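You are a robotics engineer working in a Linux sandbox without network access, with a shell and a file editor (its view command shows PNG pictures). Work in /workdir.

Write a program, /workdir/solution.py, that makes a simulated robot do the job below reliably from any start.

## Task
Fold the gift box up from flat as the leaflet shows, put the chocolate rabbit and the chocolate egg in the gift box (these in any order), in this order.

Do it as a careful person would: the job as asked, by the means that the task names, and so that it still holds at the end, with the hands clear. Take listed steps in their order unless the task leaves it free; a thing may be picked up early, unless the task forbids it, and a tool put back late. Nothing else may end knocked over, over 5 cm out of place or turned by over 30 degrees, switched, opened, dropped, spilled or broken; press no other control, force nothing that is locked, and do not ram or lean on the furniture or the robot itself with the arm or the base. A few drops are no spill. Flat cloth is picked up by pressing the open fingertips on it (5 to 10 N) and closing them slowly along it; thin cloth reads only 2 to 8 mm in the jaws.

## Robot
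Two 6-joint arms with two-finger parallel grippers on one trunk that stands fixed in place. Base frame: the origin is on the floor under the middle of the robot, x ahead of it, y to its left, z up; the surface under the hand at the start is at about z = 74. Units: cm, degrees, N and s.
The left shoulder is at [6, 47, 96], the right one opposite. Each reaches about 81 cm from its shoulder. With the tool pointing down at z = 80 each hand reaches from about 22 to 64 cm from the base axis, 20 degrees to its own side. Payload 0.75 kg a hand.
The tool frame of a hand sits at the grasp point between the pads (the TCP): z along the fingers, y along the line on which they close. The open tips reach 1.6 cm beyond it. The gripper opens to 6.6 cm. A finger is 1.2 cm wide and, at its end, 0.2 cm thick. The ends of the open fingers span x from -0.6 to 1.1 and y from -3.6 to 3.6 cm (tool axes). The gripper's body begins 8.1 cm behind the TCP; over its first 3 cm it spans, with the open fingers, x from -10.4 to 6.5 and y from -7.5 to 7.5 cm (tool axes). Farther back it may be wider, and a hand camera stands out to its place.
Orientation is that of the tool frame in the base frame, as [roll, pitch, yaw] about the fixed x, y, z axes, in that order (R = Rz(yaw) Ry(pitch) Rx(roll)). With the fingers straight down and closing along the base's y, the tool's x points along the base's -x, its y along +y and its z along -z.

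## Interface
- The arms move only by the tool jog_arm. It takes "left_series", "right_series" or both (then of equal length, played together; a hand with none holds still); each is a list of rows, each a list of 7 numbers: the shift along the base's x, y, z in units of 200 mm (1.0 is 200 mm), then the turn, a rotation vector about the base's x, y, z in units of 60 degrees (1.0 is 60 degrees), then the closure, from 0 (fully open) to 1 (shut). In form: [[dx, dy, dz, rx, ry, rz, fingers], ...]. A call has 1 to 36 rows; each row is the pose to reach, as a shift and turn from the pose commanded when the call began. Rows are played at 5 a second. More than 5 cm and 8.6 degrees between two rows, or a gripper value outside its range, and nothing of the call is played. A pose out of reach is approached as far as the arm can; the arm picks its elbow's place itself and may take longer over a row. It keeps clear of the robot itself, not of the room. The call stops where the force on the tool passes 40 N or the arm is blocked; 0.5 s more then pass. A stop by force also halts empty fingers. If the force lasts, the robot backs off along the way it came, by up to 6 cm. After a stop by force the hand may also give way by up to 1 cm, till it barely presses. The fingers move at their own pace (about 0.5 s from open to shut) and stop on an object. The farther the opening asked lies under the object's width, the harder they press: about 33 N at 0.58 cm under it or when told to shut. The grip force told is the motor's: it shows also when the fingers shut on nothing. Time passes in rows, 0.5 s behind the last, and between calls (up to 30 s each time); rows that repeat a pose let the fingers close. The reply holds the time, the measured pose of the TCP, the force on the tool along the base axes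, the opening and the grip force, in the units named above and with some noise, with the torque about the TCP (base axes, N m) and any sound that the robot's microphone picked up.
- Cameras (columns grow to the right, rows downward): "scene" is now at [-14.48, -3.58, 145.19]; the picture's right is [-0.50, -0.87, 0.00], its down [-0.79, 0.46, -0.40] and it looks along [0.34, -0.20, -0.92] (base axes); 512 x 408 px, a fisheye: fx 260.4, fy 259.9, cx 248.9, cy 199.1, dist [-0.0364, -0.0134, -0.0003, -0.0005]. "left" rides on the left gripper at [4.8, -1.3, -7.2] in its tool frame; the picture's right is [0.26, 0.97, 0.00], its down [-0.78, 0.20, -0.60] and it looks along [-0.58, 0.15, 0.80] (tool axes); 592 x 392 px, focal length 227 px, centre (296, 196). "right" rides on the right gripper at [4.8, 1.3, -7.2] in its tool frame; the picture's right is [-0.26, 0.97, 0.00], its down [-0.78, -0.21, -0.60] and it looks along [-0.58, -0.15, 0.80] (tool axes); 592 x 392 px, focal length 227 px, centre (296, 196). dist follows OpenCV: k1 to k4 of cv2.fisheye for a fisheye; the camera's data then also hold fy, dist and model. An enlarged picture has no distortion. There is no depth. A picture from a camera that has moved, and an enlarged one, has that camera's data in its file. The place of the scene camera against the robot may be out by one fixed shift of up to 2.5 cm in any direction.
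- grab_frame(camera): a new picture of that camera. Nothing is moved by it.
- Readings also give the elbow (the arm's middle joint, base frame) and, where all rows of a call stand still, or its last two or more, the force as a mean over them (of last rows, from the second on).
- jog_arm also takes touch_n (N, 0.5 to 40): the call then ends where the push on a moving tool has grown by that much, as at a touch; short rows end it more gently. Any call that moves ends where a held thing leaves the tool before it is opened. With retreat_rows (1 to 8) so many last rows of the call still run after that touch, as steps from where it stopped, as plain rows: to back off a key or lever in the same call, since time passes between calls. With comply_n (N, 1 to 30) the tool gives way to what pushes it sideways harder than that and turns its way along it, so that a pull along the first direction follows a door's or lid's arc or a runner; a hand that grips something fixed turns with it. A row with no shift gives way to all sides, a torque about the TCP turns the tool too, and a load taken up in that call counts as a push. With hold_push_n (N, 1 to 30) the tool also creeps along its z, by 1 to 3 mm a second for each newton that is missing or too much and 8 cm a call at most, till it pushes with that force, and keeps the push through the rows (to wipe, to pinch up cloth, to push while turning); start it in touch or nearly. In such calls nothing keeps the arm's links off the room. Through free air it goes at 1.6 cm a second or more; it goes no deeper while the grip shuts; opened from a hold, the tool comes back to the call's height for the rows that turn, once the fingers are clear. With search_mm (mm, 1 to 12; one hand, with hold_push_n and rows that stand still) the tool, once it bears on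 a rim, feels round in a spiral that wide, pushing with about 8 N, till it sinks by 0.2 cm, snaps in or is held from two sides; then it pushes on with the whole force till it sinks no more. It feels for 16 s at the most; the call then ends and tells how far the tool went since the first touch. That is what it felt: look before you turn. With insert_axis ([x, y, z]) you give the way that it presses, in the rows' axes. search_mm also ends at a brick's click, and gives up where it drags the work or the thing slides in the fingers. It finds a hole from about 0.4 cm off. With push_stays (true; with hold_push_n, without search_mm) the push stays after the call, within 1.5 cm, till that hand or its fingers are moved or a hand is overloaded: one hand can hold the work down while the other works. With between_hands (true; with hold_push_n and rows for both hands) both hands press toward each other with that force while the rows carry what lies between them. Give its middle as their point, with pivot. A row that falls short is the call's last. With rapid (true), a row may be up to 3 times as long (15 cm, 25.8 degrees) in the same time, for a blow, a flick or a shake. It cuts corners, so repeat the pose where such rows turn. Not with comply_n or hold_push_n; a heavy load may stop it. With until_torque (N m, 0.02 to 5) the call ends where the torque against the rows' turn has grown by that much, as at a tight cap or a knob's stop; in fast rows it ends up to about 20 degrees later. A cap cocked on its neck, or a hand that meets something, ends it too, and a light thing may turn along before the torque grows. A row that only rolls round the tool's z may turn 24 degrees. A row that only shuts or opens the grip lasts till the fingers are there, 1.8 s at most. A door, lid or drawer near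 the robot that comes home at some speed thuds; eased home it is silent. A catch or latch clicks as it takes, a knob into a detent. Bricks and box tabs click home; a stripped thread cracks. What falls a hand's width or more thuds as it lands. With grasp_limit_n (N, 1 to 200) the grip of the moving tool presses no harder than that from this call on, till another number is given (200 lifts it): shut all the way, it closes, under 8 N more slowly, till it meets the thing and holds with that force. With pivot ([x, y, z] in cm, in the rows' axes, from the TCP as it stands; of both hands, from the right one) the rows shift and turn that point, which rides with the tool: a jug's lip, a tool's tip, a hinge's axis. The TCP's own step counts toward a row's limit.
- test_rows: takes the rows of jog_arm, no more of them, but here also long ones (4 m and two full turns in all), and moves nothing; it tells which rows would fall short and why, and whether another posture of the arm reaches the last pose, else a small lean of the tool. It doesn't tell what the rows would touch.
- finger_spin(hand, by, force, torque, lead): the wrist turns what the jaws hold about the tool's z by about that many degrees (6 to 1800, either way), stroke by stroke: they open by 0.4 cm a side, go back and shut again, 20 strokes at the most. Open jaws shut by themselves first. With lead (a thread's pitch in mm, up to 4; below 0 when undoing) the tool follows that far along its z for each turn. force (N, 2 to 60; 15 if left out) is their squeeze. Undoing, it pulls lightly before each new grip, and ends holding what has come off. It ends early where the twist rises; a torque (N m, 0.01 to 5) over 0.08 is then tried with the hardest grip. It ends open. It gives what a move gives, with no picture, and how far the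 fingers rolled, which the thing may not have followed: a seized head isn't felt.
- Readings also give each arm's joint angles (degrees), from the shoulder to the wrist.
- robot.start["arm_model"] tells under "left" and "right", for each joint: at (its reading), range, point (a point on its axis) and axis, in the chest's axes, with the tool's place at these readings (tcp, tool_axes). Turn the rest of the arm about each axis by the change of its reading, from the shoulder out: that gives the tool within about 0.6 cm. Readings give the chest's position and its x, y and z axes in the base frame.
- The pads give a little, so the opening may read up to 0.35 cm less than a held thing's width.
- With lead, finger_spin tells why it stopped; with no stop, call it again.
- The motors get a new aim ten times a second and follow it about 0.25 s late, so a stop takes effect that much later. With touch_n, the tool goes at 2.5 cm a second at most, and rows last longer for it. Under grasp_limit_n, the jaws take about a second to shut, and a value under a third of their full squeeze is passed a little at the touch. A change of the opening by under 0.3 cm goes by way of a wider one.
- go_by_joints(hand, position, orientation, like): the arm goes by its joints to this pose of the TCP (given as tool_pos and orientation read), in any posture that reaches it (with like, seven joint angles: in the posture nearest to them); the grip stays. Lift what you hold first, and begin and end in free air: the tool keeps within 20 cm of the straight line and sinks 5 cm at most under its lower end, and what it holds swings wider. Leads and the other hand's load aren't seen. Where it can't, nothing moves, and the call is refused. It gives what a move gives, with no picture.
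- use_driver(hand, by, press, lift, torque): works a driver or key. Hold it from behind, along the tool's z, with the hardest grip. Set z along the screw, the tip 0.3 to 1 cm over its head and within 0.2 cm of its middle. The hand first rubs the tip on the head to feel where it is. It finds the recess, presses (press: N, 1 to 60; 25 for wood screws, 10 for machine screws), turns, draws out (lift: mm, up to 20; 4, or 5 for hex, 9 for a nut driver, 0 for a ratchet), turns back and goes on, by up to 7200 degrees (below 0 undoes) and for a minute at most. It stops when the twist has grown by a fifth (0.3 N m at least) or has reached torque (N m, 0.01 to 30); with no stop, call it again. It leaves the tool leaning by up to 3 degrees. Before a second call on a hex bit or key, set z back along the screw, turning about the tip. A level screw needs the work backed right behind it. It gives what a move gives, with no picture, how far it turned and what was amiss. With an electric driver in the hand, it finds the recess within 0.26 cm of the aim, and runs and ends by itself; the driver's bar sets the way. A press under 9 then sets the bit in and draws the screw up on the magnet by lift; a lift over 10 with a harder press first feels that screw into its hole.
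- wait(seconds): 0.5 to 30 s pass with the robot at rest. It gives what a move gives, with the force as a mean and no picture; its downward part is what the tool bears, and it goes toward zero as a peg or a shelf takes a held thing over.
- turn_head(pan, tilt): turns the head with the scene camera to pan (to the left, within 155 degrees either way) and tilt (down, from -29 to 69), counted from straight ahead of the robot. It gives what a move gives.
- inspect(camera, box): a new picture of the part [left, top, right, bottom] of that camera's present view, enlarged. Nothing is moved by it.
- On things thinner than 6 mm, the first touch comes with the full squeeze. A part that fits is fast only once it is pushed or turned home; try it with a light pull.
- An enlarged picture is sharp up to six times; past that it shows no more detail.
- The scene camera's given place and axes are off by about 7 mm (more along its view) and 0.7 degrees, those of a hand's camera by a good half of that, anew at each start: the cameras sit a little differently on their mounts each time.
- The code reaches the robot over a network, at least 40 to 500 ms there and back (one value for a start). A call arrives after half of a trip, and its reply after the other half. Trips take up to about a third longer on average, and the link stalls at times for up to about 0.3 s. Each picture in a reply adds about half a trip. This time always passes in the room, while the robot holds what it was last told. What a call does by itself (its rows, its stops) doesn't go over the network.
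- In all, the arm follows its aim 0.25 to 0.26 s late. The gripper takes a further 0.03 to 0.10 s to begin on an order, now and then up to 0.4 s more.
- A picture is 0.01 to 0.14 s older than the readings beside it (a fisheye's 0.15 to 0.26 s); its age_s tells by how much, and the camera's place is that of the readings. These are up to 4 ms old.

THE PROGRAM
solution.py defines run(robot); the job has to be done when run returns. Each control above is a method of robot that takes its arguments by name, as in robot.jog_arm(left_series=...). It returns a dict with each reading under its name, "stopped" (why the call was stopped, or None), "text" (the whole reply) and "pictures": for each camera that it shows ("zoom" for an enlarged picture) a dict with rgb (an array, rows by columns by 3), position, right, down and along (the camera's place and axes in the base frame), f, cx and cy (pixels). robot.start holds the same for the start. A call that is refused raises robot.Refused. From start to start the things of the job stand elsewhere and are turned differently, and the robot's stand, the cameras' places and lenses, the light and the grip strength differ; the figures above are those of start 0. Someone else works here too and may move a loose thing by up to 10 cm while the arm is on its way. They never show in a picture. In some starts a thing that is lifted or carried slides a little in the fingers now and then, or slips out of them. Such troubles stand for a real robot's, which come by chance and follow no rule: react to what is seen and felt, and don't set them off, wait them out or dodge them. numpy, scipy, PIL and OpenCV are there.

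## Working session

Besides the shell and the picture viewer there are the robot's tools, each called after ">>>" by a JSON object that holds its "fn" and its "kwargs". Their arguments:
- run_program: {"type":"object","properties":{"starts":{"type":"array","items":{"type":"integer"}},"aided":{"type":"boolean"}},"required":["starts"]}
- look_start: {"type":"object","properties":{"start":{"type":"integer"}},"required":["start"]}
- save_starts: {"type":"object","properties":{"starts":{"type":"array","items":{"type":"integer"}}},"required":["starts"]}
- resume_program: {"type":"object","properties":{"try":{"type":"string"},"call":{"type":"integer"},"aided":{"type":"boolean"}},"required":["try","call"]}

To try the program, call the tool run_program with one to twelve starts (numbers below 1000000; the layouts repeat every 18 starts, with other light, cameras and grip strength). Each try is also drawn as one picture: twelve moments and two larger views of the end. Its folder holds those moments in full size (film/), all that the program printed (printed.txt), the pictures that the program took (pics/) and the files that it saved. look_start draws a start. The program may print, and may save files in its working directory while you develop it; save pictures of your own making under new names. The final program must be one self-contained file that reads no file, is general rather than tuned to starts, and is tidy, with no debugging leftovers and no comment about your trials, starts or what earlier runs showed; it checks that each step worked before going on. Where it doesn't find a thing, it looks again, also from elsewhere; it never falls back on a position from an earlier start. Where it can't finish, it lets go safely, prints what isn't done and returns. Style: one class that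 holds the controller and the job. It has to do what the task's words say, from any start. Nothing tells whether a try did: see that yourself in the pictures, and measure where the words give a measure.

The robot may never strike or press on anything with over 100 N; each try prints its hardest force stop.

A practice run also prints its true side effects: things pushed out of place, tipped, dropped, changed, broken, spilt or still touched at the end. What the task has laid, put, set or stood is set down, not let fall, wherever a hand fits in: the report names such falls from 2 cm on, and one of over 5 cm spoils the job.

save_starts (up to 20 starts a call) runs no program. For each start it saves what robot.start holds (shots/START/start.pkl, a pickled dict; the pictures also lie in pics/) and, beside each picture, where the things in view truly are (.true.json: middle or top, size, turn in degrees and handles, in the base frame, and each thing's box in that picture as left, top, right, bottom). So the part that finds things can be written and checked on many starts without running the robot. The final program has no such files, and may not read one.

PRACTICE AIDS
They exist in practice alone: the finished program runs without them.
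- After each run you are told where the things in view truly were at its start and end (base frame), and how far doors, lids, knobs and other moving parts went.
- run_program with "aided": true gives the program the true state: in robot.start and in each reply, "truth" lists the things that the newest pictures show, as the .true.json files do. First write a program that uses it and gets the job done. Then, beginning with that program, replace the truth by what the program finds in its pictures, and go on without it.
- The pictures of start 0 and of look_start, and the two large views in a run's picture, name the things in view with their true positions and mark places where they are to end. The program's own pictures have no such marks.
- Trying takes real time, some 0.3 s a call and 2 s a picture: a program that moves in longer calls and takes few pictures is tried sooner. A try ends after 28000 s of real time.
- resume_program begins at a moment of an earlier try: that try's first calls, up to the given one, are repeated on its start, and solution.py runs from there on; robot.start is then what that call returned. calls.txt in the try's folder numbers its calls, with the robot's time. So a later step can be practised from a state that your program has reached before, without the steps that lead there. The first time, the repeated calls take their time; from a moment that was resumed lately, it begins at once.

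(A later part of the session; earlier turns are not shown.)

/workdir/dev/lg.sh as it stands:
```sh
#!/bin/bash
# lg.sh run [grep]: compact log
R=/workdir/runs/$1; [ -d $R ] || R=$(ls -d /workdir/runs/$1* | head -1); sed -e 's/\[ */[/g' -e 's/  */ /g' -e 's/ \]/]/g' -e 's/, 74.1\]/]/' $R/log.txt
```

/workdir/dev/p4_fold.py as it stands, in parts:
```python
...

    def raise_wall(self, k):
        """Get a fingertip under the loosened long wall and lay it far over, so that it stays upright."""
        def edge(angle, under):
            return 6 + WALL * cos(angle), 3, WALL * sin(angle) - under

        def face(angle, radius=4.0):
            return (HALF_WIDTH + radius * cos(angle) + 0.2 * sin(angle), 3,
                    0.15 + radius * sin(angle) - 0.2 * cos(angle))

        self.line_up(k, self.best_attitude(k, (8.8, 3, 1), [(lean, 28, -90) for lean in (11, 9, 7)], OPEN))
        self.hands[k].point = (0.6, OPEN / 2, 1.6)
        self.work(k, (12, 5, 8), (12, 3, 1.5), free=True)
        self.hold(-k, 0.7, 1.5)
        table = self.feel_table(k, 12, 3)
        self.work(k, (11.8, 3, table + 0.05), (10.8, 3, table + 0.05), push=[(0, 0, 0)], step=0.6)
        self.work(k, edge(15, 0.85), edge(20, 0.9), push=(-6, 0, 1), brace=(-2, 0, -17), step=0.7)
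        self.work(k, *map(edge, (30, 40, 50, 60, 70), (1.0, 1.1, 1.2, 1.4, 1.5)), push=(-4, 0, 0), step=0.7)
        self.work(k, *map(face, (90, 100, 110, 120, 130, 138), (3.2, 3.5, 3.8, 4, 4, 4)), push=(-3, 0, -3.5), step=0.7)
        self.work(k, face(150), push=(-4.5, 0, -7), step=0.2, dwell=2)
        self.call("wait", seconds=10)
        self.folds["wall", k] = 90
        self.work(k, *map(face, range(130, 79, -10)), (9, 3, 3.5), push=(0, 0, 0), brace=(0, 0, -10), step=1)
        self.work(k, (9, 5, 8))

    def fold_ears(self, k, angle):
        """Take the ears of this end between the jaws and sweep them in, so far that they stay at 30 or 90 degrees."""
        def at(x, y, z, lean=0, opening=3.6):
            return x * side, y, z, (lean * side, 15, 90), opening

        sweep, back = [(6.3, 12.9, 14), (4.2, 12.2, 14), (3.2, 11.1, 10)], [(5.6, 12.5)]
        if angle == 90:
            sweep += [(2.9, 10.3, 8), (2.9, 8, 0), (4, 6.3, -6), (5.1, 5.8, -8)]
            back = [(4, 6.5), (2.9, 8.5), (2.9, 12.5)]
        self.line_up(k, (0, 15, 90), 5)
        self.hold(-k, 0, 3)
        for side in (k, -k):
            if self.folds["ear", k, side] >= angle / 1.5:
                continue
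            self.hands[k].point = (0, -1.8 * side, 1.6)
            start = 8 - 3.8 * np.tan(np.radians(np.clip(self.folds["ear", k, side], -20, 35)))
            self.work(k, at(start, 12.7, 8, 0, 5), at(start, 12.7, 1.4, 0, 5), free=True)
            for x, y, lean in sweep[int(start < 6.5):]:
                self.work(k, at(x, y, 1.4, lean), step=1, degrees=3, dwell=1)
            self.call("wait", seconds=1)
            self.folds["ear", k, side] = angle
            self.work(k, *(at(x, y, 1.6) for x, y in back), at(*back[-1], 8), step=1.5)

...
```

>>> {"fn": "run_program", "kwargs": {"starts": [171,174,155,157,158,159,160,161], "aided": true}}

```text
start 171: the program ran to its end; ended at 1063 s after 619 calls; force stops 0; side effects: none; picture: runs/106_start171/film.png
truly, at the start (base frame, cm): gift box middle [39.5, -16.0, 74.1], turned 85.0 degrees; chocolate rabbit middle [39.0, 18.5, 77.9], turned 144.0 degrees; gift box inside top [39.1, -15.9, 74.3], turned 85.0 degrees; chocolate egg middle [59.6, -42.6, 75.5], turned -170.0 degrees; gift box left inner wall middle [38.0, -33.1, 74.1], turned to 0.0 degrees (shut 90.0, open 0.0); gift box left wall top middle [38.2, -30.4, 74.1], turned to 0.0 degrees (shut 90.0, open 0.0); gift box left outer wall middle [38.5, -27.7, 74.1], turned to 0.0 degrees (shut 90.0, open 0.0); gift box left front ear middle [46.9, -28.3, 74.1], turned to 0.0 degrees (shut 90.0, open 0.0); gift box left back ear middle [30.1, -26.9, 74.1], turned to 0.0 degrees (shut 90.0, open 0.0); gift box right inner wall middle [41.0, 1.2, 74.1], turned to 0.0 degrees (shut 90.0, open 0.0); gift box right wall top middle [40.7, -1.5, 74.1], turned to 0.0 degrees (shut 90.0, open 0.0); gift box right back ear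 middle [32.1, -3.6, 74.1], turned to 0.0 degrees (shut 90.0, open 0.0); gift box right outer wall middle [40.5, -4.2, 74.1], turned to 0.0 degrees (shut 90.0, open 0.0); gift box right front ear middle [48.9, -5.0, 74.1], turned to 0.0 degrees (shut 90.0, open 0.0); gift box front wall middle [48.0, -16.7, 74.1], turned to 0.0 degrees (shut 90.0, open 0.0); gift box back wall middle [31.0, -15.2, 74.1], turned to 0.0 degrees (shut 90.0, open 0.0)
truly, at the end (base frame, cm): gift box middle [37.1, 2.6, 74.1], turned 91.0 degrees; chocolate rabbit middle [36.6, 6.1, 78.2], turned -177.0 degrees; gift box inside top [36.7, 2.6, 74.3], turned 91.0 degrees; chocolate egg middle [37.4, -0.8, 75.8], turned -88.0 degrees; gift box right wall top middle [37.0, 11.7, 78.9], turned to 92.3 degrees (shut 90.0, open 0.0); gift box right outer wall middle [37.0, 12.0, 76.6], turned to 89.4 degrees (shut 90.0, open 0.0); gift box right back ear middle [33.3, 11.6, 76.6], turned to 89.5 degrees (shut 90.0, open 0.0); gift box right inner wall middle [37.0, 11.3, 76.6], turned to 86.9 degrees (shut 90.0, open 0.0); gift box left wall top middle [37.3, -6.4, 78.9], turned to 93.7 degrees (shut 90.0, open 0.0); gift box left outer wall middle [37.3, -6.7, 76.6], turned to 89.4 degrees (shut 90.0, open 0.0); gift box left back ear middle [33.7, -6.5, 76.6], turned to 89.5 degrees (shut 90.0, open 0.0); gift box left inner wall middle [37.3, -6.0, 76.6], turned to 85.4 degrees (shut 90.0, open 0.0)
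truly, parts that move: gift box left inner wall turns from 90 (shut) to 0 (open) degrees: 0 at the start, -3.8 to 108.8 on the way, 85.4 at the end; gift box left wall top turns from 90 (shut) to 0 (open) degrees: 0 at the start, 0 to 155 on the way, 93.7 at the end; gift box left outer wall turns from 90 (shut) to 0 (open) degrees: 0 at the start, -0.1 to 90.5 on the way, 89.4 at the end; gift box left front ear turns from 90 (shut) to 0 (open) degrees: 0 at the start, -38.9 to 164.1 on the way, 89.5 at the end; gift box left back ear turns from 90 (shut) to 0 (open) degrees: 0 at the start, -24.7 to 161 on the way, 89.5 at the end; gift box right inner wall turns from 90 (shut) to 0 (open) degrees: 0 at the start, -1.2 to 108.7 on the way, 86.9 at the end; gift box right wall top turns from 90 (shut) to 0 (open) degrees: 0 at the start, 0 to 153.7 on the way, 92.3 at the end; gift box right back ear turns from 90 (shut) to 0 (open) degrees: 0 at the start, -24.7 to 162.8 on the way, 89.5 at the end
Done: the box is folded and latched, and both chocolates are in it.

start 174: the program ran to its end; ended at 1457 s after 712 calls; force stops 0; side effects: none; picture: runs/106_start174/film.png
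truly, at the start (base frame, cm): gift box middle [31.0, -7.8, 74.1], turned 45.0 degrees; chocolate rabbit middle [37.8, 23.1, 77.9], turned -14.0 degrees; gift box inside top [30.8, -7.6, 74.3], turned 45.0 degrees; chocolate egg middle [22.0, -33.0, 75.5], turned -137.0 degrees; gift box right back ear middle [33.4, 6.4, 74.1], turned to 0.0 degrees (shut 90.0, open 0.0); gift box right outer wall middle [39.4, 0.5, 74.1], turned to 0.0 degrees (shut 90.0, open 0.0); gift box right wall top middle [41.3, 2.4, 74.1], turned to 0.0 degrees (shut 90.0, open 0.0); gift box right inner wall middle [43.2, 4.3, 74.1], turned to 0.0 degrees (shut 90.0, open 0.0); leaflet middle [58.1, 6.2, 87.3], turned -82.0 degrees; gift box back wall middle [25.0, -1.8, 74.1], turned to 0.0 degrees (shut 90.0, open 0.0); gift box right front ear middle [45.3, -5.6, 74.1], turned to 0.0 degrees (shut 90.0, open 0.0); gift box front wall middle [37.1, -13.9, 74.1], turned to 0.0 degrees (shut 90.0, open 0.0); gift box left front ear middle [28.7, -22.1, 74.1], turned to 0.0 degrees (shut 90.0, open 0.0); gift box left outer wall middle [22.7, -16.1, 74.1], turned to 0.0 degrees (shut 90.0, open 0.0); gift box left inner wall middle [18.9, -20.0, 74.1], turned to 0.0 degrees (shut 90.0, open 0.0); glue stick middle [66.8, -53.5, 78.8], turned -70.0 degrees
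truly, at the end (base frame, cm): gift box middle [36.8, 1.4, 74.1], turned 89.0 degrees; chocolate rabbit middle [37.0, 5.7, 78.2], turned -3.0 degrees; gift box inside top [36.4, 1.4, 74.3], turned 89.0 degrees; chocolate egg middle [36.5, -2.2, 75.8], turned -92.0 degrees; gift box right wall top middle [37.0, 10.4, 78.9], turned to 93.2 degrees (shut 90.0, open 0.0); gift box right back ear middle [33.3, 10.5, 76.6], turned to 89.5 degrees (shut 90.0, open 0.0); gift box right outer wall middle [37.0, 10.7, 76.6], turned to 89.4 degrees (shut 90.0, open 0.0); gift box left wall top middle [36.6, -7.6, 79.0], turned to 90.6 degrees (shut 90.0, open 0.0); gift box right inner wall middle [37.0, 10.0, 76.6], turned to 86.0 degrees (shut 90.0, open 0.0); gift box left outer wall middle [36.6, -8.0, 76.6], turned to 89.4 degrees (shut 90.0, open 0.0); gift box left back ear middle [33.0, -7.5, 76.6], turned to 89.5 degrees (shut 90.0, open 0.0); gift box left inner wall middle [36.6, -7.2, 76.6], turned to 88.6 degrees (shut 90.0, open 0.0); glue stick middle [66.8, -53.5, 78.8], turned -70.0 degrees
truly, parts that move: gift box right back ear turns from 90 (shut) to 0 (open) degrees: 0 at the start, -27.9 to 160.9 on the way, 89.5 at the end; gift box right outer wall turns from 90 (shut) to 0 (open) degrees: 0 at the start, -0.1 to 91.1 on the way, 89.4 at the end; gift box right wall top turns from 90 (shut) to 0 (open) degrees: 0 at the start, 0 to 153.7 on the way, 93.2 at the end; gift box right inner wall turns from 90 (shut) to 0 (open) degrees: 0 at the start, 0 to 109.6 on the way, 86 at the end; gift box back wall turns from 90 (shut) to 0 (open) degrees: 0 at the start, 0 to 146.5 on the way, 86.2 at the end; gift box right front ear turns from 90 (shut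) to 0 (open) degrees: 0 at the start, -39.2 to 167.5 on the way, 89.5 at the end; gift box front wall turns from 90 (shut) to 0 (open) degrees: 0 at the start, 0 to 149.3 on the way, 87 at the end; gift box left front ear turns from 90 (shut) to 0 (open) degrees: 0 at the start, -39.2 to 168.1 on the way, 89.5 at the end
trying again: the egg is nowhere to be seen
trying again: a hand fell short of its pose
Done: the box is folded and latched, and both chocolates are in it.

start 155: the program ran to its end; ended at 1143 s after 618 calls; force stops 0; side effects: none; picture: runs/106_start155/film.png
truly, at the start (base frame, cm): gift box middle [36.3, -4.0, 74.1], turned 93.0 degrees; chocolate rabbit middle [30.2, 28.7, 77.9], turned -92.0 degrees; gift box inside top [35.9, -4.0, 74.3], turned 93.0 degrees; chocolate egg middle [33.7, -31.8, 75.5], turned -149.0 degrees; gift box right wall top middle [35.6, 10.4, 74.1], turned to 0.0 degrees (shut 90.0, open 0.0); gift box right inner wall middle [35.5, 13.1, 74.1], turned to 0.0 degrees (shut 90.0, open 0.0); gift box right outer wall middle [35.7, 7.7, 74.1], turned to 0.0 degrees (shut 90.0, open 0.0); gift box right back ear middle [27.3, 7.3, 74.1], turned to 0.0 degrees (shut 90.0, open 0.0); gift box right front ear middle [44.1, 8.0, 74.1], turned to 0.0 degrees (shut 90.0, open 0.0); gift box left inner wall middle [37.1, -21.2, 74.1], turned to 0.0 degrees (shut 90.0, open 0.0); gift box left wall top middle [37.0, -18.5, 74.1], turned to 0.0 degrees (shut 90.0, open 0.0); gift box left outer wall middle [36.8, -15.8, 74.1], turned to 0.0 degrees (shut 90.0, open 0.0); gift box left back ear middle [28.4, -16.1, 74.1], turned to 0.0 degrees (shut 90.0, open 0.0); gift box back wall middle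 [27.7, -4.4, 74.1], turned to 0.0 degrees (shut 90.0, open 0.0); gift box left front ear middle [45.2, -15.3, 74.1], turned to 0.0 degrees (shut 90.0, open 0.0); gift box front wall middle [44.8, -3.6, 74.1], turned to 0.0 degrees (shut 90.0, open 0.0)
truly, at the end (base frame, cm): gift box middle [36.2, 1.0, 74.1], turned 89.0 degrees; chocolate rabbit middle [36.2, 4.7, 78.2], turned -180.0 degrees; gift box inside top [35.8, 1.0, 74.3], turned 89.0 degrees; chocolate egg middle [36.4, -2.4, 75.8], turned -92.0 degrees; gift box right wall top middle [36.4, 10.0, 78.9], turned to 92.3 degrees (shut 90.0, open 0.0); gift box right outer wall middle [36.4, 10.3, 76.6], turned to 89.4 degrees (shut 90.0, open 0.0); gift box right back ear middle [32.8, 10.1, 76.6], turned to 89.5 degrees (shut 90.0, open 0.0); gift box left wall top middle [36.1, -8.0, 78.9], turned to 90.7 degrees (shut 90.0, open 0.0); gift box right inner wall middle [36.3, 9.6, 76.6], turned to 86.9 degrees (shut 90.0, open 0.0); gift box left outer wall middle [36.1, -8.4, 76.6], turned to 89.4 degrees (shut 90.0, open 0.0); gift box left inner wall middle [36.1, -7.7, 76.6], turned to 88.4 degrees (shut 90.0, open 0.0)
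truly, parts that move: gift box right wall top turns from 90 (shut) to 0 (open) degrees: 0 at the start, 0 to 154 on the way, 92.3 at the end; gift box right inner wall turns from 90 (shut) to 0 (open) degrees: 0 at the start, -2 to 108.7 on the way, 86.9 at the end; gift box right outer wall turns from 90 (shut) to 0 (open) degrees: 0 at the start, -0.1 to 90.7 on the way, 89.4 at the end; gift box right back ear turns from 90 (shut) to 0 (open) degrees: 0 at the start, -31.3 to 159.6 on the way, 89.5 at the end; gift box right front ear turns from 90 (shut) to 0 (open) degrees: 0 at the start, -36.3 to 167.5 on the way, 89.5 at the end; gift box left inner wall turns from 90 (shut) to 0 (open) degrees: 0 at the start, -1.2 to 108.7 on the way, 88.4 at the end; gift box left wall top turns from 90 (shut) to 0 (open) degrees: 0 at the start, 0 to 151.9 on the way, 90.7 at the end; gift box left outer wall turns from 90 (shut) to 0 (open) degrees: 0 at the start, -0.1 to 90.5 on the way, 89.4 at the end
Done: the box is folded and latched, and both chocolates are in it.

start 157: the program ran to its end; ended at 1028 s after 629 calls; force stops 0; side effects: none; picture: runs/106_start157/film.png
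truly, at the start (base frame, cm): gift box middle [38.3, -1.2, 74.1], turned -69.0 degrees; chocolate rabbit middle [45.8, 30.7, 77.9], turned -167.0 degrees; gift box inside top [38.7, -1.0, 74.3], turned -69.0 degrees; chocolate egg middle [47.4, -25.8, 75.5], turned 107.0 degrees; gift box right front ear middle [34.6, -15.1, 74.1], turned to 0.0 degrees (shut 90.0, open 0.0); gift box front wall middle [30.3, -4.2, 74.1], turned to 0.0 degrees (shut 90.0, open 0.0); gift box right outer wall middle [42.5, -12.1, 74.1], turned to 0.0 degrees (shut 90.0, open 0.0); gift box right wall top middle [43.5, -14.7, 74.1], turned to 0.0 degrees (shut 90.0, open 0.0); gift box right inner wall middle [44.5, -17.2, 74.1], turned to 0.0 degrees (shut 90.0, open 0.0); gift box right back ear middle [50.4, -9.1, 74.1], turned to -0.0 degrees (shut 90.0, open 0.0); gift box left front ear middle [26.3, 6.7, 74.1], turned to 0.0 degrees (shut 90.0, open 0.0); gift box left inner wall middle [32.2, 14.9, 74.1], turned to 0.0 degrees (shut 90.0, open 0.0); gift box back wall middle [46.3, 1.9, 74.1], turned to 0.0 degrees (shut 90.0, open 0.0); gift box left wall top middle [33.2, 12.4, 74.1], turned to 0.0 degrees (shut 90.0, open 0.0); gift box left outer wall middle [34.1, 9.8, 74.1], turned to 0.0 degrees (shut 90.0, open 0.0); gift box left back ear middle [42.0, 12.8, 74.1], turned to 0.0 degrees (shut 90.0, open 0.0)
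truly, at the end (base frame, cm): gift box middle [36.3, 0.9, 74.1], turned -91.0 degrees; chocolate rabbit middle [36.5, 4.9, 78.2], turned 180.0 degrees; gift box inside top [36.7, 0.8, 74.3], turned -91.0 degrees; chocolate egg middle [36.1, -3.0, 75.8], turned 94.0 degrees; gift box left wall top middle [36.4, 9.9, 78.9], turned to 92.8 degrees (shut 90.0, open 0.0); gift box right wall top middle [36.1, -8.2, 78.9], turned to 93.0 degrees (shut 90.0, open 0.0); gift box left outer wall middle [36.4, 10.2, 76.6], turned to 89.4 degrees (shut 90.0, open 0.0); gift box left front ear middle [32.8, 9.9, 76.6], turned to 89.5 degrees (shut 90.0, open 0.0); gift box left inner wall middle [36.4, 9.5, 76.6], turned to 86.3 degrees (shut 90.0, open 0.0); gift box right outer wall middle [36.1, -8.5, 76.6], turned to 89.4 degrees (shut 90.0, open 0.0); gift box right inner wall middle [36.1, -7.8, 76.6], turned to 87.2 degrees (shut 90.0, open 0.0)
truly, parts that move: gift box right front ear turns from 90 (shut) to 0 (open) degrees: 0 at the start, -27.9 to 161.9 on the way, 89.5 at the end; gift box front wall turns from 90 (shut) to 0 (open) degrees: 0 at the start, 0 to 146.4 on the way, 86.6 at the end; gift box right outer wall turns from 90 (shut) to 0 (open) degrees: 0 at the start, -0.1 to 90.5 on the way, 89.4 at the end; gift box right wall top turns from 90 (shut) to 0 (open) degrees: 0 at the start, 0 to 155.1 on the way, 93 at the end; gift box right inner wall turns from 90 (shut) to 0 (open) degrees: 0 at the start, -2.9 to 110.8 on the way, 87.2 at the end; gift box right back ear turns from 90 (shut) to 0 (open) degrees: -0 at the start, -68.1 to 165.3 on the way, 89.5 at the end; gift box left front ear turns from 90 (shut) to 0 (open) degrees: 0 at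 the start, -27.9 to 164.4 on the way, 89.5 at the end; gift box left inner wall turns from 90 (shut) to 0 (open) degrees: 0 at the start, -0.1 to 109.5 on the way, 86.3 at the end
Done: the box is folded and latched, and both chocolates are in it.

start 158: the program ran to its end; ended at 1098 s after 618 calls; force stops 0; side effects: none; picture: runs/106_start158/film.png
truly, at the start (base frame, cm): gift box middle [43.8, -4.4, 74.1], turned 83.0 degrees; chocolate rabbit middle [27.4, 16.7, 77.9], turned 79.0 degrees; gift box inside top [43.4, -4.4, 74.3], turned 83.0 degrees; chocolate egg middle [37.5, -36.8, 75.5], turned -167.0 degrees; gift box left inner wall middle [41.6, -21.5, 74.1], turned to 0.0 degrees (shut 90.0, open 0.0); gift box left wall top middle [42.0, -18.8, 74.1], turned to 0.0 degrees (shut 90.0, open 0.0); gift box left outer wall middle [42.3, -16.1, 74.1], turned to 0.0 degrees (shut 90.0, open 0.0); gift box left front ear middle [50.7, -17.1, 74.1], turned to 0.0 degrees (shut 90.0, open 0.0); gift box left back ear middle [34.0, -14.9, 74.1], turned to 0.0 degrees (shut 90.0, open 0.0); gift box right back ear middle [37.0, 8.2, 74.1], turned to 0.0 degrees (shut 90.0, open 0.0); gift box right outer wall middle [45.3, 7.2, 74.1], turned to 0.0 degrees (shut 90.0, open 0.0); gift box right wall top middle [45.7, 9.9, 74.1], turned to 0.0 degrees (shut 90.0, open 0.0); gift box right inner wall middle [46.0, 12.6, 74.1], turned to 0.0 degrees (shut 90.0, open 0.0); gift box front wall middle [52.3, -5.5, 74.1], turned to 0.0 degrees (shut 90.0, open 0.0); gift box back wall middle [35.3, -3.3, 74.1], turned to 0.0 degrees (shut 90.0, open 0.0); gift box right front ear middle [53.7, 6.1, 74.1], turned to 0.0 degrees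 (shut 90.0, open 0.0)
truly, at the end (base frame, cm): gift box middle [35.9, 1.1, 74.1], turned 89.0 degrees; chocolate rabbit middle [36.4, 4.8, 78.2], turned -12.0 degrees; gift box inside top [35.5, 1.1, 74.3], turned 89.0 degrees; chocolate egg middle [35.6, -2.1, 75.8], turned -89.0 degrees; gift box right wall top middle [36.0, 10.2, 78.9], turned to 94.6 degrees (shut 90.0, open 0.0); gift box left wall top middle [35.8, -7.9, 79.0], turned to 89.3 degrees (shut 90.0, open 0.0); gift box right outer wall middle [36.0, 10.5, 76.6], turned to 89.4 degrees (shut 90.0, open 0.0); gift box right back ear middle [32.4, 10.2, 76.6], turned to 89.5 degrees (shut 90.0, open 0.0); gift box right inner wall middle [36.0, 9.8, 76.5], turned to 84.6 degrees (shut 90.0, open 0.0); gift box left outer wall middle [35.8, -8.2, 76.6], turned to 89.4 degrees (shut 90.0, open 0.0); gift box left back ear middle [32.2, -7.8, 76.6], turned to 89.5 degrees (shut 90.0, open 0.0); gift box left inner wall middle [35.8, -7.5, 76.6], turned to 89.8 degrees (shut 90.0, open 0.0)
truly, parts that move: gift box left inner wall turns from 90 (shut) to 0 (open) degrees: 0 at the start, -4.5 to 108.6 on the way, 89.8 at the end; gift box left wall top turns from 90 (shut) to 0 (open) degrees: 0 at the start, 0 to 158.1 on the way, 89.3 at the end; gift box left outer wall turns from 90 (shut) to 0 (open) degrees: 0 at the start, -0.1 to 90.5 on the way, 89.4 at the end; gift box left front ear turns from 90 (shut) to 0 (open) degrees: 0 at the start, -45.3 to 165.6 on the way, 89.5 at the end; gift box left back ear turns from 90 (shut) to 0 (open) degrees: 0 at the start, -29.2 to 161.3 on the way, 89.5 at the end; gift box right back ear turns from 90 (shut) to 0 (open) degrees: 0 at the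 start, -29.2 to 163.2 on the way, 89.5 at the end; gift box right outer wall turns from 90 (shut) to 0 (open) degrees: 0 at the start, -0.1 to 90.6 on the way, 89.4 at the end; gift box right wall top turns from 90 (shut) to 0 (open) degrees: 0 at the start, 0 to 150.5 on the way, 94.6 at the end
Done: the box is folded and latched, and both chocolates are in it.

start 159: the program ran to its end; ended at 1191 s after 636 calls; force stops 0; side effects: none; picture: runs/106_start159/film.png
truly, at the start (base frame, cm): gift box middle [39.2, -5.1, 74.1], turned -104.0 degrees; chocolate rabbit middle [32.7, 19.0, 77.9], turned 143.0 degrees; gift box inside top [39.6, -5.2, 74.3], turned -104.0 degrees; chocolate egg middle [31.1, -34.5, 75.5], turned 109.0 degrees; gift box left front ear middle [33.7, 8.3, 74.1], turned to 0.0 degrees (shut 90.0, open 0.0); gift box left outer wall middle [41.9, 6.3, 74.1], turned to 0.0 degrees (shut 90.0, open 0.0); gift box left wall top middle [42.6, 9.0, 74.1], turned to 0.0 degrees (shut 90.0, open 0.0); gift box left inner wall middle [43.2, 11.6, 74.1], turned to 0.0 degrees (shut 90.0, open 0.0); gift box front wall middle [30.8, -3.1, 74.1], turned to 0.0 degrees (shut 90.0, open 0.0); gift box left back ear middle [50.1, 4.3, 74.1], turned to 0.0 degrees (shut 90.0, open 0.0); gift box back wall middle [47.5, -7.1, 74.1], turned to 0.0 degrees (shut 90.0, open 0.0); gift box right front ear middle [28.2, -14.4, 74.1], turned to 0.0 degrees (shut 90.0, open 0.0); gift box right outer wall middle [36.4, -16.5, 74.1], turned to 0.0 degrees (shut 90.0, open 0.0); gift box right wall top middle [35.8, -19.2, 74.1], turned to 0.0 degrees (shut 90.0, open 0.0); gift box right inner wall middle [35.1, -21.8,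 74.1], turned to 0.0 degrees (shut 90.0, open 0.0); gift box right back ear middle [44.6, -18.4, 74.1], turned to 0.0 degrees (shut 90.0, open 0.0)
truly, at the end (base frame, cm): gift box middle [35.6, 0.7, 74.1], turned -91.0 degrees; chocolate rabbit middle [35.8, 5.4, 78.2], turned -176.0 degrees; gift box inside top [36.0, 0.7, 74.3], turned -91.0 degrees; chocolate egg middle [35.8, -3.7, 75.8], turned 91.0 degrees; gift box left wall top middle [35.8, 9.7, 78.9], turned to 93.5 degrees (shut 90.0, open 0.0); gift box right wall top middle [35.5, -8.4, 78.9], turned to 91.6 degrees (shut 90.0, open 0.0); gift box left outer wall middle [35.8, 10.0, 76.6], turned to 89.4 degrees (shut 90.0, open 0.0); gift box left inner wall middle [35.8, 9.3, 76.6], turned to 85.6 degrees (shut 90.0, open 0.0); gift box right outer wall middle [35.5, -8.7, 76.6], turned to 89.4 degrees (shut 90.0, open 0.0); gift box right front ear middle [31.9, -8.3, 76.6], turned to 89.5 degrees (shut 90.0, open 0.0); gift box right inner wall middle [35.5, -8.0, 76.6], turned to 87.5 degrees (shut 90.0, open 0.0)
truly, parts that move: gift box left front ear turns from 90 (shut) to 0 (open) degrees: 0 at the start, -28.5 to 164.9 on the way, 89.5 at the end; gift box left outer wall turns from 90 (shut) to 0 (open) degrees: 0 at the start, -0.1 to 90.7 on the way, 89.4 at the end; gift box left wall top turns from 90 (shut) to 0 (open) degrees: 0 at the start, 0 to 152.6 on the way, 93.5 at the end; gift box left inner wall turns from 90 (shut) to 0 (open) degrees: 0 at the start, -2.1 to 109 on the way, 85.6 at the end; gift box front wall turns from 90 (shut) to 0 (open) degrees: 0 at the start, 0 to 146.8 on the way, 87 at the end; gift box left back ear turns from 90 (shut) to 0 (open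) degrees: 0 at the start, -53.9 to 166 on the way, 89.5 at the end; gift box back wall turns from 90 (shut) to 0 (open) degrees: 0 at the start, 0 to 153.3 on the way, 87.4 at the end; gift box right front ear turns from 90 (shut) to 0 (open) degrees: 0 at the start, -28.5 to 162.7 on the way, 89.5 at the end
Done: the box is folded and latched, and both chocolates are in it.

start 160: the program ran to its end; ended at 1006 s after 604 calls; force stops 0; side effects: none; picture: runs/106_start160/film.png
truly, at the start (base frame, cm): gift box middle [30.4, -0.4, 74.1], turned -113.0 degrees; chocolate rabbit middle [38.9, 23.1, 77.9], turned -56.0 degrees; gift box inside top [30.8, -0.5, 74.3], turned -113.0 degrees; chocolate egg middle [47.8, -29.1, 75.5], turned 99.0 degrees; gift box left outer wall middle [35.0, 10.5, 74.1], turned to 0.0 degrees (shut 90.0, open 0.0); gift box left wall top middle [36.1, 13.0, 74.1], turned to 0.0 degrees (shut 90.0, open 0.0); gift box left inner wall middle [37.1, 15.5, 74.1], turned to 0.0 degrees (shut 90.0, open 0.0); gift box left front ear middle [27.2, 13.7, 74.1], turned to 0.0 degrees (shut 90.0, open 0.0); gift box left back ear middle [42.7, 7.1, 74.1], turned to 0.0 degrees (shut 90.0, open 0.0); gift box front wall middle [22.5, 3.0, 74.1], turned to 0.0 degrees (shut 90.0, open 0.0); gift box back wall middle [38.3, -3.7, 74.1], turned to 0.0 degrees (shut 90.0, open 0.0); gift box right back ear middle [33.6, -14.4, 74.1], turned to 0.0 degrees (shut 90.0, open 0.0); gift box right outer wall middle [25.8, -11.2, 74.1], turned to 0.0 degrees (shut 90.0, open 0.0); gift box right wall top middle [24.8, -13.7, 74.1], turned to 0.0 degrees (shut 90.0, open 0.0); gift box right inner wall middle [23.7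, -16.2, 74.1], turned to 0.0 degrees (shut 90.0, open 0.0); leaflet middle [62.1, 7.2, 87.3], turned -74.0 degrees
truly, at the end (base frame, cm): gift box middle [35.7, 1.6, 74.1], turned -88.0 degrees; chocolate rabbit middle [34.9, 5.2, 78.2], turned -1.0 degrees; gift box inside top [36.1, 1.6, 74.3], turned -88.0 degrees; chocolate egg middle [35.9, -2.6, 75.8], turned 93.0 degrees; gift box left wall top middle [35.4, 10.7, 79.0], turned to 89.3 degrees (shut 90.0, open 0.0); gift box left outer wall middle [35.4, 11.0, 76.6], turned to 89.4 degrees (shut 90.0, open 0.0); gift box left front ear middle [31.8, 10.5, 76.6], turned to 89.5 degrees (shut 90.0, open 0.0); gift box left inner wall middle [35.4, 10.3, 76.6], turned to 89.8 degrees (shut 90.0, open 0.0); gift box right wall top middle [35.9, -7.4, 78.9], turned to 92.7 degrees (shut 90.0, open 0.0); gift box right outer wall middle [35.9, -7.7, 76.6], turned to 89.4 degrees (shut 90.0, open 0.0); gift box right front ear middle [32.3, -7.5, 76.6], turned to 89.5 degrees (shut 90.0, open 0.0); gift box right inner wall middle [35.9, -7.0, 76.6], turned to 86.5 degrees (shut 90.0, open 0.0)
truly, parts that move: gift box left outer wall turns from 90 (shut) to 0 (open) degrees: 0 at the start, -0.1 to 90.5 on the way, 89.4 at the end; gift box left wall top turns from 90 (shut) to 0 (open) degrees: 0 at the start, 0 to 154.1 on the way, 89.3 at the end; gift box left inner wall turns from 90 (shut) to 0 (open) degrees: 0 at the start, -2.4 to 111.8 on the way, 89.8 at the end; gift box left front ear turns from 90 (shut) to 0 (open) degrees: 0 at the start, -24 to 161.8 on the way, 89.5 at the end; gift box left back ear turns from 90 (shut) to 0 (open) degrees: 0 at the start, -24.3 to 165.1 on the way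, 89.5 at the end; gift box front wall turns from 90 (shut) to 0 (open) degrees: 0 at the start, 0 to 144.7 on the way, 86.2 at the end; gift box back wall turns from 90 (shut) to 0 (open) degrees: 0 at the start, 0 to 144.8 on the way, 86.6 at the end; gift box right back ear turns from 90 (shut) to 0 (open) degrees: 0 at the start, -24.3 to 167.9 on the way, 89.5 at the end
Done: the box is folded and latched, and both chocolates are in it.

start 161: the program ran to its end; ended at 1070 s after 598 calls; force stops 0; side effects: none; picture: runs/106_start161/film.png
truly, at the start (base frame, cm): gift box middle [36.3, 0.4, 74.1], turned -71.0 degrees; chocolate rabbit middle [39.2, 32.3, 77.9], turned 11.0 degrees; gift box inside top [36.7, 0.5, 74.3], turned -71.0 degrees; chocolate egg middle [33.7, -41.1, 75.5], turned 172.0 degrees; gift box right inner wall middle [42.0, -15.8, 74.1], turned to 0.0 degrees (shut 90.0, open 0.0); gift box right wall top middle [41.1, -13.3, 74.1], turned to 0.0 degrees (shut 90.0, open 0.0); gift box right front ear middle [32.2, -13.4, 74.1], turned to 0.0 degrees (shut 90.0, open 0.0); gift box right outer wall middle [40.2, -10.7, 74.1], turned to 0.0 degrees (shut 90.0, open 0.0); leaflet middle [60.9, -16.0, 87.3], turned -88.0 degrees; gift box right back ear middle [48.1, -7.9, 74.1], turned to 0.0 degrees (shut 90.0, open 0.0); gift box front wall middle [28.2, -2.4, 74.1], turned to 0.0 degrees (shut 90.0, open 0.0); gift box left wall top middle [31.5, 14.1, 74.1], turned to 0.0 degrees (shut 90.0, open 0.0); gift box left outer wall middle [32.4, 11.5, 74.1], turned to 0.0 degrees (shut 90.0, open 0.0); gift box left inner wall middle [30.6, 16.6, 74.1], turned to 0.0 degrees (shut 90.0, open 0.0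); gift box back wall middle [44.4, 3.2, 74.1], turned to 0.0 degrees (shut 90.0, open 0.0); gift box left back ear middle [40.4, 14.2, 74.1], turned to 0.0 degrees (shut 90.0, open 0.0)
truly, at the end (base frame, cm): gift box middle [36.6, 0.7, 74.1], turned -90.0 degrees; chocolate rabbit middle [36.5, 5.5, 78.2], turned 1.0 degrees; gift box inside top [37.0, 0.7, 74.3], turned -90.0 degrees; chocolate egg middle [36.4, -3.2, 75.8], turned 91.0 degrees; gift box left wall top middle [36.6, 9.7, 78.9], turned to 92.2 degrees (shut 90.0, open 0.0); gift box right wall top middle [36.6, -8.3, 78.9], turned to 91.5 degrees (shut 90.0, open 0.0); gift box left outer wall middle [36.6, 10.0, 76.6], turned to 89.4 degrees (shut 90.0, open 0.0); gift box left front ear middle [33.0, 9.7, 76.6], turned to 89.5 degrees (shut 90.0, open 0.0); gift box left inner wall middle [36.6, 9.3, 76.6], turned to 86.9 degrees (shut 90.0, open 0.0); gift box right outer wall middle [36.6, -8.7, 76.6], turned to 89.4 degrees (shut 90.0, open 0.0); gift box right front ear middle [33.0, -8.3, 76.6], turned to 89.5 degrees (shut 90.0, open 0.0); gift box right inner wall middle [36.6, -8.0, 76.6], turned to 87.7 degrees (shut 90.0, open 0.0); leaflet middle [60.9, -16.0, 87.3], turned -88.0 degrees
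truly, parts that move: gift box right inner wall turns from 90 (shut) to 0 (open) degrees: 0 at the start, -2.4 to 107.4 on the way, 87.7 at the end; gift box right wall top turns from 90 (shut) to 0 (open) degrees: 0 at the start, 0 to 158.1 on the way, 91.5 at the end; gift box right front ear turns from 90 (shut) to 0 (open) degrees: 0 at the start, -29 to 163.5 on the way, 89.5 at the end; gift box right outer wall turns from 90 (shut) to 0 (open) degrees: 0 at the start, -0.1 to 90.5 on the way, 89.4 at the end; gift box right back ear turns from 90 (shut) to 0 (open) degrees: 0 at the start, -32 to 165.3 on the way, 89.5 at the end; gift box front wall turns from 90 (shut) to 0 (open) degrees: 0 at the start, 0 to 146.9 on the way, 86.8 at the end; gift box left wall top turns from 90 (shut) to 0 (open) degrees: 0 at the start, 0 to 155.9 on the way, 92.2 at the end; gift box left outer wall turns from 90 (shut) to 0 (open) degrees: 0 at the start, -0.1 to 90.7 on the way, 89.4 at the end
Done: the box is folded and latched, and both chocolates are in it.
```

```bash
cd /workdir; mkdir -p bak/dev_106; cp dev/p[1-5]_*.py dev/wrap.py bak/dev_106/; dev/lg.sh 106_start174 | awk '/== park/{f=1} /== crease/{f=0} f' | cut -c1-170 | head -150
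```

```text
== park['egg'] #35
#36 l[-31.4 34.9 26.9] e[0.4 0.1 -0.1] F5 w6.6 r[-23.5 20. 26.7] e[0. -0.1 -0.3] F4 w6.6
#37 egg unseen true [22.0, -33.0] -137.0
#38 egg unseen true [22.0, -33.0] -137.0
#39 egg unseen true [22.0, -33.0] -137.0
#40 egg unseen true [22.0, -33.0] -137.0
#41 l[-29. 36.3 15.9] e[0. -0. -0.1] F7 w6.6
#42 egg unseen true [22.0, -33.0] -137.0
#43 l[-14.8 28. 15.9] e[0. 0.1 -0.1] F12 w6.6
#44 egg unseen true [22.0, -33.0] -137.0
#45 l[-3.5 16.7 16.1] e[-0. 0.1 0.1] F16 w6.6
#46 egg unseen true [22.0, -33.0] -137.0
#47 l[-10.3 9.7 16.3] e[0.3 0.2 0.3] F15 w6.6
#48 egg unseen true [22.0, -33.0] -137.0
#49 l[-31.6 34.9 27.3] e[0.2 -0. 0.3] F8 w6.6 r[-23.4 20. 26.6] e[0.1 -0.1 -0.4] F3 w6.6
#50 r[-24.9 17.2 16.1] e[-0.1 -0. 0.1] F7 w6.6
#51 egg unseen true [22.0, -33.0] -137.0
#52 r[-16.4 3.3 16.] e[-0. 0.1 0.] F15 w6.6
#53 egg unseen true [22.0, -33.0] -137.0
#54 r[-5.1 -8.2 16.1] e[-0.1 -0.1 0.1] F20 w6.6
#55 egg unseen true [22.0, -33.0] -137.0
#56 r[1.9 -1.3 16.1] e[-0.1 -0.3 0.1] F19 w6.6
#57 egg unseen true [22.0, -33.0] -137.0
#58 l[-31.7 35.1 27.6] e[0.1 0.2 0.6] F6 w6.6 r[-23.5 20.1 27.2] e[-0. -0. 0.2] F9 w6.6
ERR park the egg is nowhere to be seen
== back_off[] #58
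#59 r[-23.6 20.1 27.3] e[-0.1 0. 0.3] F10 w6.6
#60 r[-23.7 20.1 27.] e[-0.2 0. 0.] F8 w6.6
#61 l[-31.7 35.1 27.6] e[0.1 0.2 0.6] F7 w6.6
#62 l[-31.8 35.1 26.7] e[0.1 0.2 -0.3] F6 w6.6
#63 r[-23.7 20.2 26.9] e[-0.2 0.1 -0.1] F8 w6.6
#64 r[-23.7 20.1 26.9] e[-0.2 -0. -0.1] F4 w6.6
#65 l[-31.9 35.1 26.6] e[-0. 0.2 -0.4] F3 w6.6
#66 l[-31.9 35. 26.9] e[-0.1 0.1 -0.1] F7 w6.6
#67 l[-31.9 34.9 26.9] e[-0.1 0.1 -0.1] F6 w6.6 r[-23.6 20.1 26.8] e[-0.1 0. -0.2] F5 w6.6
#68 egg r0 [21.7 -32.7] y144 m0.21 true [22.0, -33.0] -137.0
== park['egg'] #68
#69 l[-31.9 34.9 26.8] e[-0.1 0. -0.2] F4 w6.6 r[-23.6 20.1 26.8] e[-0.1 0. -0.2] F2 w6.6
#70 egg r0 [21.7 -32.7] y137 m0.21 true [22.0, -33.0] -137.0
== pick['egg'] #70
 grasp -1 [-21.8 20.6] spin 47 turn 0 score -0.5
#71 r[-10.9 23.7 8.5] e[0.1 -0. 0.] F9 w6.6
#72 egg r0 [23. -33.9] y131 m0.05 true [22.0, -33.0] -137.0
#73 r[-12.8 23.6 7.1] e[0. -0. 0.1] F12 w6.6
#75 r[-12.8 23.6 2.4] e[-0. -0.1 0.] F12 w6.6
#76 r[-12.9 23.6 2.1] e[-0. -0.1 0.3] F20 w6.6
#77 r[-12.9 23.5 2.1] e[-0. -0.1 0.6] F29 w6.6
#78 r[-12.8 23.5 2.1] e[-0. -0.1 -0.] F9 w6.6
#79 r[-12.9 23.6 2.1] e[-0.1 -0.1 -0.] F11 w4.6 egg=[22.4, -33.6, 75.5]-138,0
#80 r[-12.9 23.5 2.5] e[-0. -0.2 0.1] F17 w4.6 egg=[22.4, -33.5, 76.0]-139,1
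#81 r[-12.8 23.5 2.8] e[-0. -0.1 0.1] F16 w4.6 egg=[22.3, -33.5, 76.3]-139,1
#82 r[-21.3 13.8 2.8] e[-0. -0. 0.1] F10 w4.6 egg=[35.3, -32.8, 76.1]-132,1
== put['egg', 0] #82
#83 r[-21.3 13.8 2.2] e[0. 0. 0.] F15 w4.6 egg=[35.3, -32.8, 75.6]-132,1
#84 r[-21.4 13.7 2.1] e[-0. -0.1 0.3] F20 w4.5
#85 r[-21.4 13.7 2.1] e[-0. -0.1 0.6] F23 w4.5
#86 r[-21.4 13.7 2.1] e[-0. -0.1 0.] F8 w4.6
#87 r[-21.1 13.7 2.2] e[0.3 -0.1 0.1] F11 w5.9
#88 r[-21.3 13.6 11.3] e[0.1 -0.1 0.1] F11 w6.0
#89 r[-21.3 13.8 14.] e[0.1 -0.1 -0.] F10 w6.0
#90 l[-31.9 34.9 26.7] e[-0. 0. -0.3] F2 w6.6 r[-23.3 20. 27.1] e[0.2 -0.1 0.1] F15 w6.0
#91 egg r0 [34.7 -32.6] y138 m0.07 true [35.4, -32.8] -132.0
#92 l[-19.4 27.4 14.] e[0. -0.1 0.] F7 w6.6 r[-10.3 2.2 13.9] e[0.1 0.1 -0.1] F14 w6.0
#93 look [30.7 -8.2] -45.2 scale 1.000 err [-0.3 -0.4] -0.2 
#93 rabbit r0 [37.2 22.7] y343 m0.07 true [37.8, 23.1] -14.0
== park['rabbit'] #93
#94 l[-31.6 34.8 27.5] e[0.2 -0.1 0.5] F8 w6.6 r[-23.3 20. 27.1] e[0.1 -0.1 0.1] F10 w6.0
#95 rabbit r0 [37.3 22.8] y346 m0.08 true [37.8, 23.1] -14.0
== pick['rabbit'] #95
 grasp 1 [0. -0.] spin 76 turn 0 score 1.2
#96 l[-17.3 26.4 10.9] e[0.1 -0.1 0.1] F6 w6.6 rabbit=[29.6, 26.6, 77.9]-16,0
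#97 rabbit r0 [30.1 25.8] y193 m0.25 true [29.6, 26.6] -16.0
#98 l[-17.4 26.9 14.4] e[0.2 -0.1 0.4] F8 w6.6
#99 l[-31.8 34.9 27.5] e[0. -0. 0.5] F8 w6.6 r[-23.5 20. 27.4] e[-0. -0.1 0.4] F6 w6.0
 grasp 1 [0. -0.] spin -77 turn 0 score 1.2
#100 l[-24.5 23.6 10.8] e[-0. 0.1 -0.1] F6 w6.6
#101 rabbit r0 [29.6 26.8] y347 m0.15 true [29.6, 26.6] -16.0
#102 l[-23.7 23.2 14.6] e[0.3 0. 0.6] F8 w6.6
#103 l[-31.7 34.8 27.6] e[0.2 -0. 0.6] F8 w6.6 r[-23.5 20. 27.6] e[-0. -0.1 0.6] F5 w6.0
 grasp 1 [0. -0.] spin 77 turn 0 score 1.2
#104 l[-25.6 23.8 10.8] e[-0. -0.1 -0.] F6 w6.6
#105 rabbit r0 [29.7 26.4] y345 m0.09 true [29.6, 26.6] -16.0
#106 l[-25.3 23.6 9.3] e[-0.1 -0.1 -0.] F4 w6.6
#108 l[-25.3 23.6 2.4] e[-0.1 -0.1 0.] F6 w6.6
#109 l[-25.3 23.6 1.8] e[-0.1 -0.1 -0.] F5 w6.6
#110 l[-25.4 23.6 1.5] e[-0.1 -0.1 -0.] F6 w6.6
#111 l[-25.3 23.6 1.3] e[-0.1 -0.1 0.1] F11 w6.6
#112 l[-25.3 23.7 1.3] e[-0.1 -0. 0.4] F21 w6.5
#113 l[-25.3 23.6 1.3] e[-0.1 -0.1 0.] F5 w6.5
#114 l[-25.2 23.8 1.3] e[-0. 0.1 0.] F0 w4.7 rabbit=[29.9, 26.5, 77.9]-15,0
#115 l[-25. 23.8 1.9] e[0.2 0.1 0.3] F11 w4.7 rabbit=[30.1, 26.4, 78.5]-15,1
#116 l[-25. 23.8 3.1] e[0.2 0.1 0.4] F10 w4.7 rabbit=[30.1, 26.4, 79.6]-15,0
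#117 l[-29.6 39.9 2.9] e[0.1 0.1 0.2] F11 w4.7 rabbit=[38.1, 40.7, 79.4]-13,1
== put['rabbit', 0] #117
#118 l[-29.6 39.9 2.3] e[0.1 0.1 0.1] F7 w4.7 rabbit=[38.1, 40.7, 78.9]-13,1
#119 l[-29.5 40. 1.9] e[0.2 0.2 0.1] F6 w4.7 rabbit=[38.2, 40.7, 78.4]-13,1
#120 l[-29.6 40. 1.6] e[0.2 0.1 0.1] F4 w4.7 rabbit=[38.2, 40.7, 78.1]-13,1
#121 l[-29.6 40. 1.3] e[0.1 0.1 0.1] F12 w4.7
#122 l[-29.5 40. 1.3] e[0.2 0.2 0.4] F16 w4.6
#123 l[-29.5 40. 1.3] e[0.2 0.2 0.] F11 w4.6
#124 l[-29.8 39.8 1.3] e[-0.1 -0. 0.1] F6 w6.0
#125 l[-29.5 39.9 11.5] e[0.2 0.1 0.3] F9 w6.0
#126 l[-29.9 40.3 14.3] e[0.2 0. 0.3] F9 w6.0
#127 l[-31.8 34.9 27.4] e[0.1 -0. 0.4] F9 w6.0 r[-23.5 20.1 27.8] e[-0. -0. 0.8] F2 w6.0
#128 rabbit r0 [37.7 40.1] y348 m0.08 true [38.2, 40.6] -13.0
#129 l[-19.5 27.5 13.8] e[-0.1 -0. -0.2] F7 w6.0 r[-10.3 2.2 14.] e[0.1 0.1 -0.] F14 w6.0
#130 look [30.7 -8.2] -45.2 scale 1.000 err [-0.3 -0.4] -0.2 
== drag[] #130
#131 l[-2.6 11.7 7.3] e[-0.1 0. 0.] F7 w0.0 r[-4.4 11.8 7.2] e[0.1 0.1 -0.1] F8 w0.0
#132 l[-2.6 11.7 1.6] e[-0.1 -0. 0.1] F6 w0.0 r[-4.3 11.9 1.3] e[0.2 0.2 -0.2] F7 w0.0
#133 glance [-0. -0.] err [-0.3 -0.4] 
#134 l[-2.6 11.7 0.3] e[-0.1 -0. 0.] F17 w0.0 r[-4.3 11.9 0.5] e[0.2 0.2 0.2] F24 w0.0
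#135 l[-2.6 11.7 0.3] e[-0.1 0. -0.] F12 w0.0 r[-4.3 11.8 0.5] e[0.2 0.1 0.2] F17 w0.0 box=[31.3, -7.6]45,0
#136 l[-2.5 11.7 0.3] e[-0. -0. -0.] F18 w0.0 r[-4.3 11.8 0.4] e[0.2 0.1 -0.] F15 w0.0
#137 l[-19.1 13.9 0.3] e[-0.1 0.2 -0.] F13 w0.0 r[-4.5 -6.2 0.2] e[-0.2 0.2 -0.1] F27 w0.0 box=[32.3, 3.7]95,0
#138 l[-2.5 11.7 0.5] e[0. -0. 0.1] F13 w0.0 r[-4.6 11.7 0.4] e[-0.1 0. 0.] F17 w0.0
#139 l[-2.4 11.4 9.3] e[0.1 -0.3 0.3] F9 w0.0 r[-4.6 11.5 9.] e[-0.1 -0.2 0.] F9 w0.0
#140 l[8.7 19.7 13.9] e[0. -0.1 -0.1] F12 w0.0 r[-1. 21.6 14.1] e[-0.1 0. 0.1] F18 w0.0
#141 look [31.9 3.3] 5.7 scale 0.998 err [-0.4 -0.4] -0.3 
 folds w1 w0 e0 e0 f0 f0 e0 e15 e0 e0
== calibrate #141
#142 l[4.6 35.3 27.4] e[0. -0. 0.4] F9 w0.0 r[2.9 42.2 27.2] e[-0.2 -0.1 0.2] F10 w0.0
#143 l[0.1 2. 9.9] e[-0.1 0.1 -0.1] F5 w6.6
#145 l[0.3 2. 9.9] e[0.1 -0. -0.1] F6 w6.6
#147 l[0.2 2. 9.9] e[0. -0. -0.1] F6 w6.6
#149 l[0.2 1.8 14.4] e[0. -0.2 0.4] F8 w6.6
#150 l[4.6 35.1 27.4] e[0.1 -0.3 0.4] F7 w6.6 r[2.8 42.3 27.7] e[-0.3 0. 0.7] F6 w0.0
#151 look [31.9 3.4] 5.6 scale 0.999 err [-0.4 -0.3] -0.4 
#152 r[0.1 2. 10.2] e[-0.1 -0. 0.2] F6 w6.6
#154 r[0.1 2. 10.] e[-0.1 -0. 0.] F7 w6.6
#156 r[0.3 2.1 9.9] e[0.1 0.1 -0.1] F5 w6.6
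#158 r[0.2 1.9 13.9] e[0. -0.1 -0.1] F10 w6.6
#159 l[4.7 35.3 27.8] e[0.1 -0.1 0.8] F3 w6.6 r[3.1 42.1 27.1] e[-0.1 -0.2 0.1] F10 w6.6
#160 look [31.9 3.4] 5.6 scale 0.999 err [-0.4 -0.3] -0.4 
 cal 1 [0.04, 0.27, 0.12] [0.38, 0.15, -0.69] [-0.9 0.7 -0.4]
 cal -1 [-0.04, -0.27, 0.32] [0.29, 0.16, -0.1] [-0.7 0.2 1.7]
 scene [-2.13, 0.15, 0.74]
#161 egg r0 [34.9 -32.5] y137 m0.05 true [35.4, -32.8] -132.0
#161 rabbit r0 [37.9 40.1] y348 m0.10 true [38.2, 40.6] -13.0
```

```bash
cd /workdir; for r in runs/106*; do echo "## $r"; grep -E '^==' $r/log.txt | sed -e 's/== //' -e 's/ #.*//' -e 's/\[\]//' | tr '\n' ' ' | sed -e "s/'//g" -e 's/fold_ears/ears/g' -e 's/raise_wall/wall/g' -e 's/_flap//g' -e 's/_end//g' -e 's/ears.1, 30. bend.1. ears.-1, 30. bend.-1. ears.1, 90. ears.-1, 90. right_walls.-1./CORNERS/' -e 's/curl.1. lift.1. roll.1. latch.1. seat.1. curl.-1. lift.-1. roll.-1. latch.-1. seat.-1./ENDS/' -e 's/stow.egg. pick.egg. put.egg. stow.rabbit. pick.rabbit. put.rabbit./STOW/'; echo; grep -E 'STOP|ERR|gap|short' $r/log.txt | grep -v 'held thing' | cut -c1-110 | sort | uniq -c | head -5; done
```

```text
## runs/106_start155
survey calibrate park[rabbit] pick[rabbit] put[rabbit, 0] drag[0] calibrate crease[1] drag[0] crease[-1] wall[-1] drag[0] wall[1] drag[1, 0] CORNERS ENDS STOW 
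## runs/106_start157
survey calibrate park[egg] pick[egg] put[egg, 0] park[rabbit] pick[rabbit] put[rabbit, 0] drag[0] calibrate crease[1] drag crease[-1] wall[-1] drag[0] wall[1] drag[1, 0] CORNERS ENDS STOW 
## runs/106_start158
survey calibrate park[rabbit] pick[rabbit] put[rabbit, 0] drag[0] calibrate crease[1] drag[0] crease[-1] wall[-1] drag[0] wall[1] drag[1, 0] CORNERS ENDS STOW 
## runs/106_start159
survey calibrate park[rabbit] pick[rabbit] put[rabbit, 0] drag[0] calibrate crease[1] drag[0] crease[-1] wall[-1] drag[0] wall[1] drag[1, 0] CORNERS ENDS STOW 
## runs/106_start160
survey calibrate park[rabbit] pick[rabbit] put[rabbit, 0] drag calibrate crease[1] drag crease[-1] wall[-1] drag wall[1] drag[1, 0] CORNERS ENDS STOW 
      1    gap -0.1
      1    gap -0.2
## runs/106_start161
survey calibrate park[rabbit] pick[rabbit] put[rabbit, 0] drag calibrate crease[1] drag crease[-1] wall[-1] drag wall[1] drag[1, 0] CORNERS ENDS STOW 
## runs/106_start171
survey calibrate park[rabbit] pick[rabbit] put[rabbit, 0] drag[0] calibrate crease[1] drag[0] crease[-1] wall[-1] drag[0] wall[1] drag[1, 0] CORNERS ENDS STOW 
## runs/106_start174
survey calibrate park[egg] back_off park[egg] pick[egg] put[egg, 0] park[rabbit] pick[rabbit] put[rabbit, 0] drag calibrate crease[1] back_off drag crease[1] drag crease[-1] wall[-1] drag wall[1] drag[1, 0] CORNERS ENDS STOW 
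      1     right hand out of reach, approached as far as the arm can: row 4 (row 4: the arm would meet the robot's bo
      1 ERR crease a hand fell short of its pose
      1 ERR park the egg is nowhere to be seen
```

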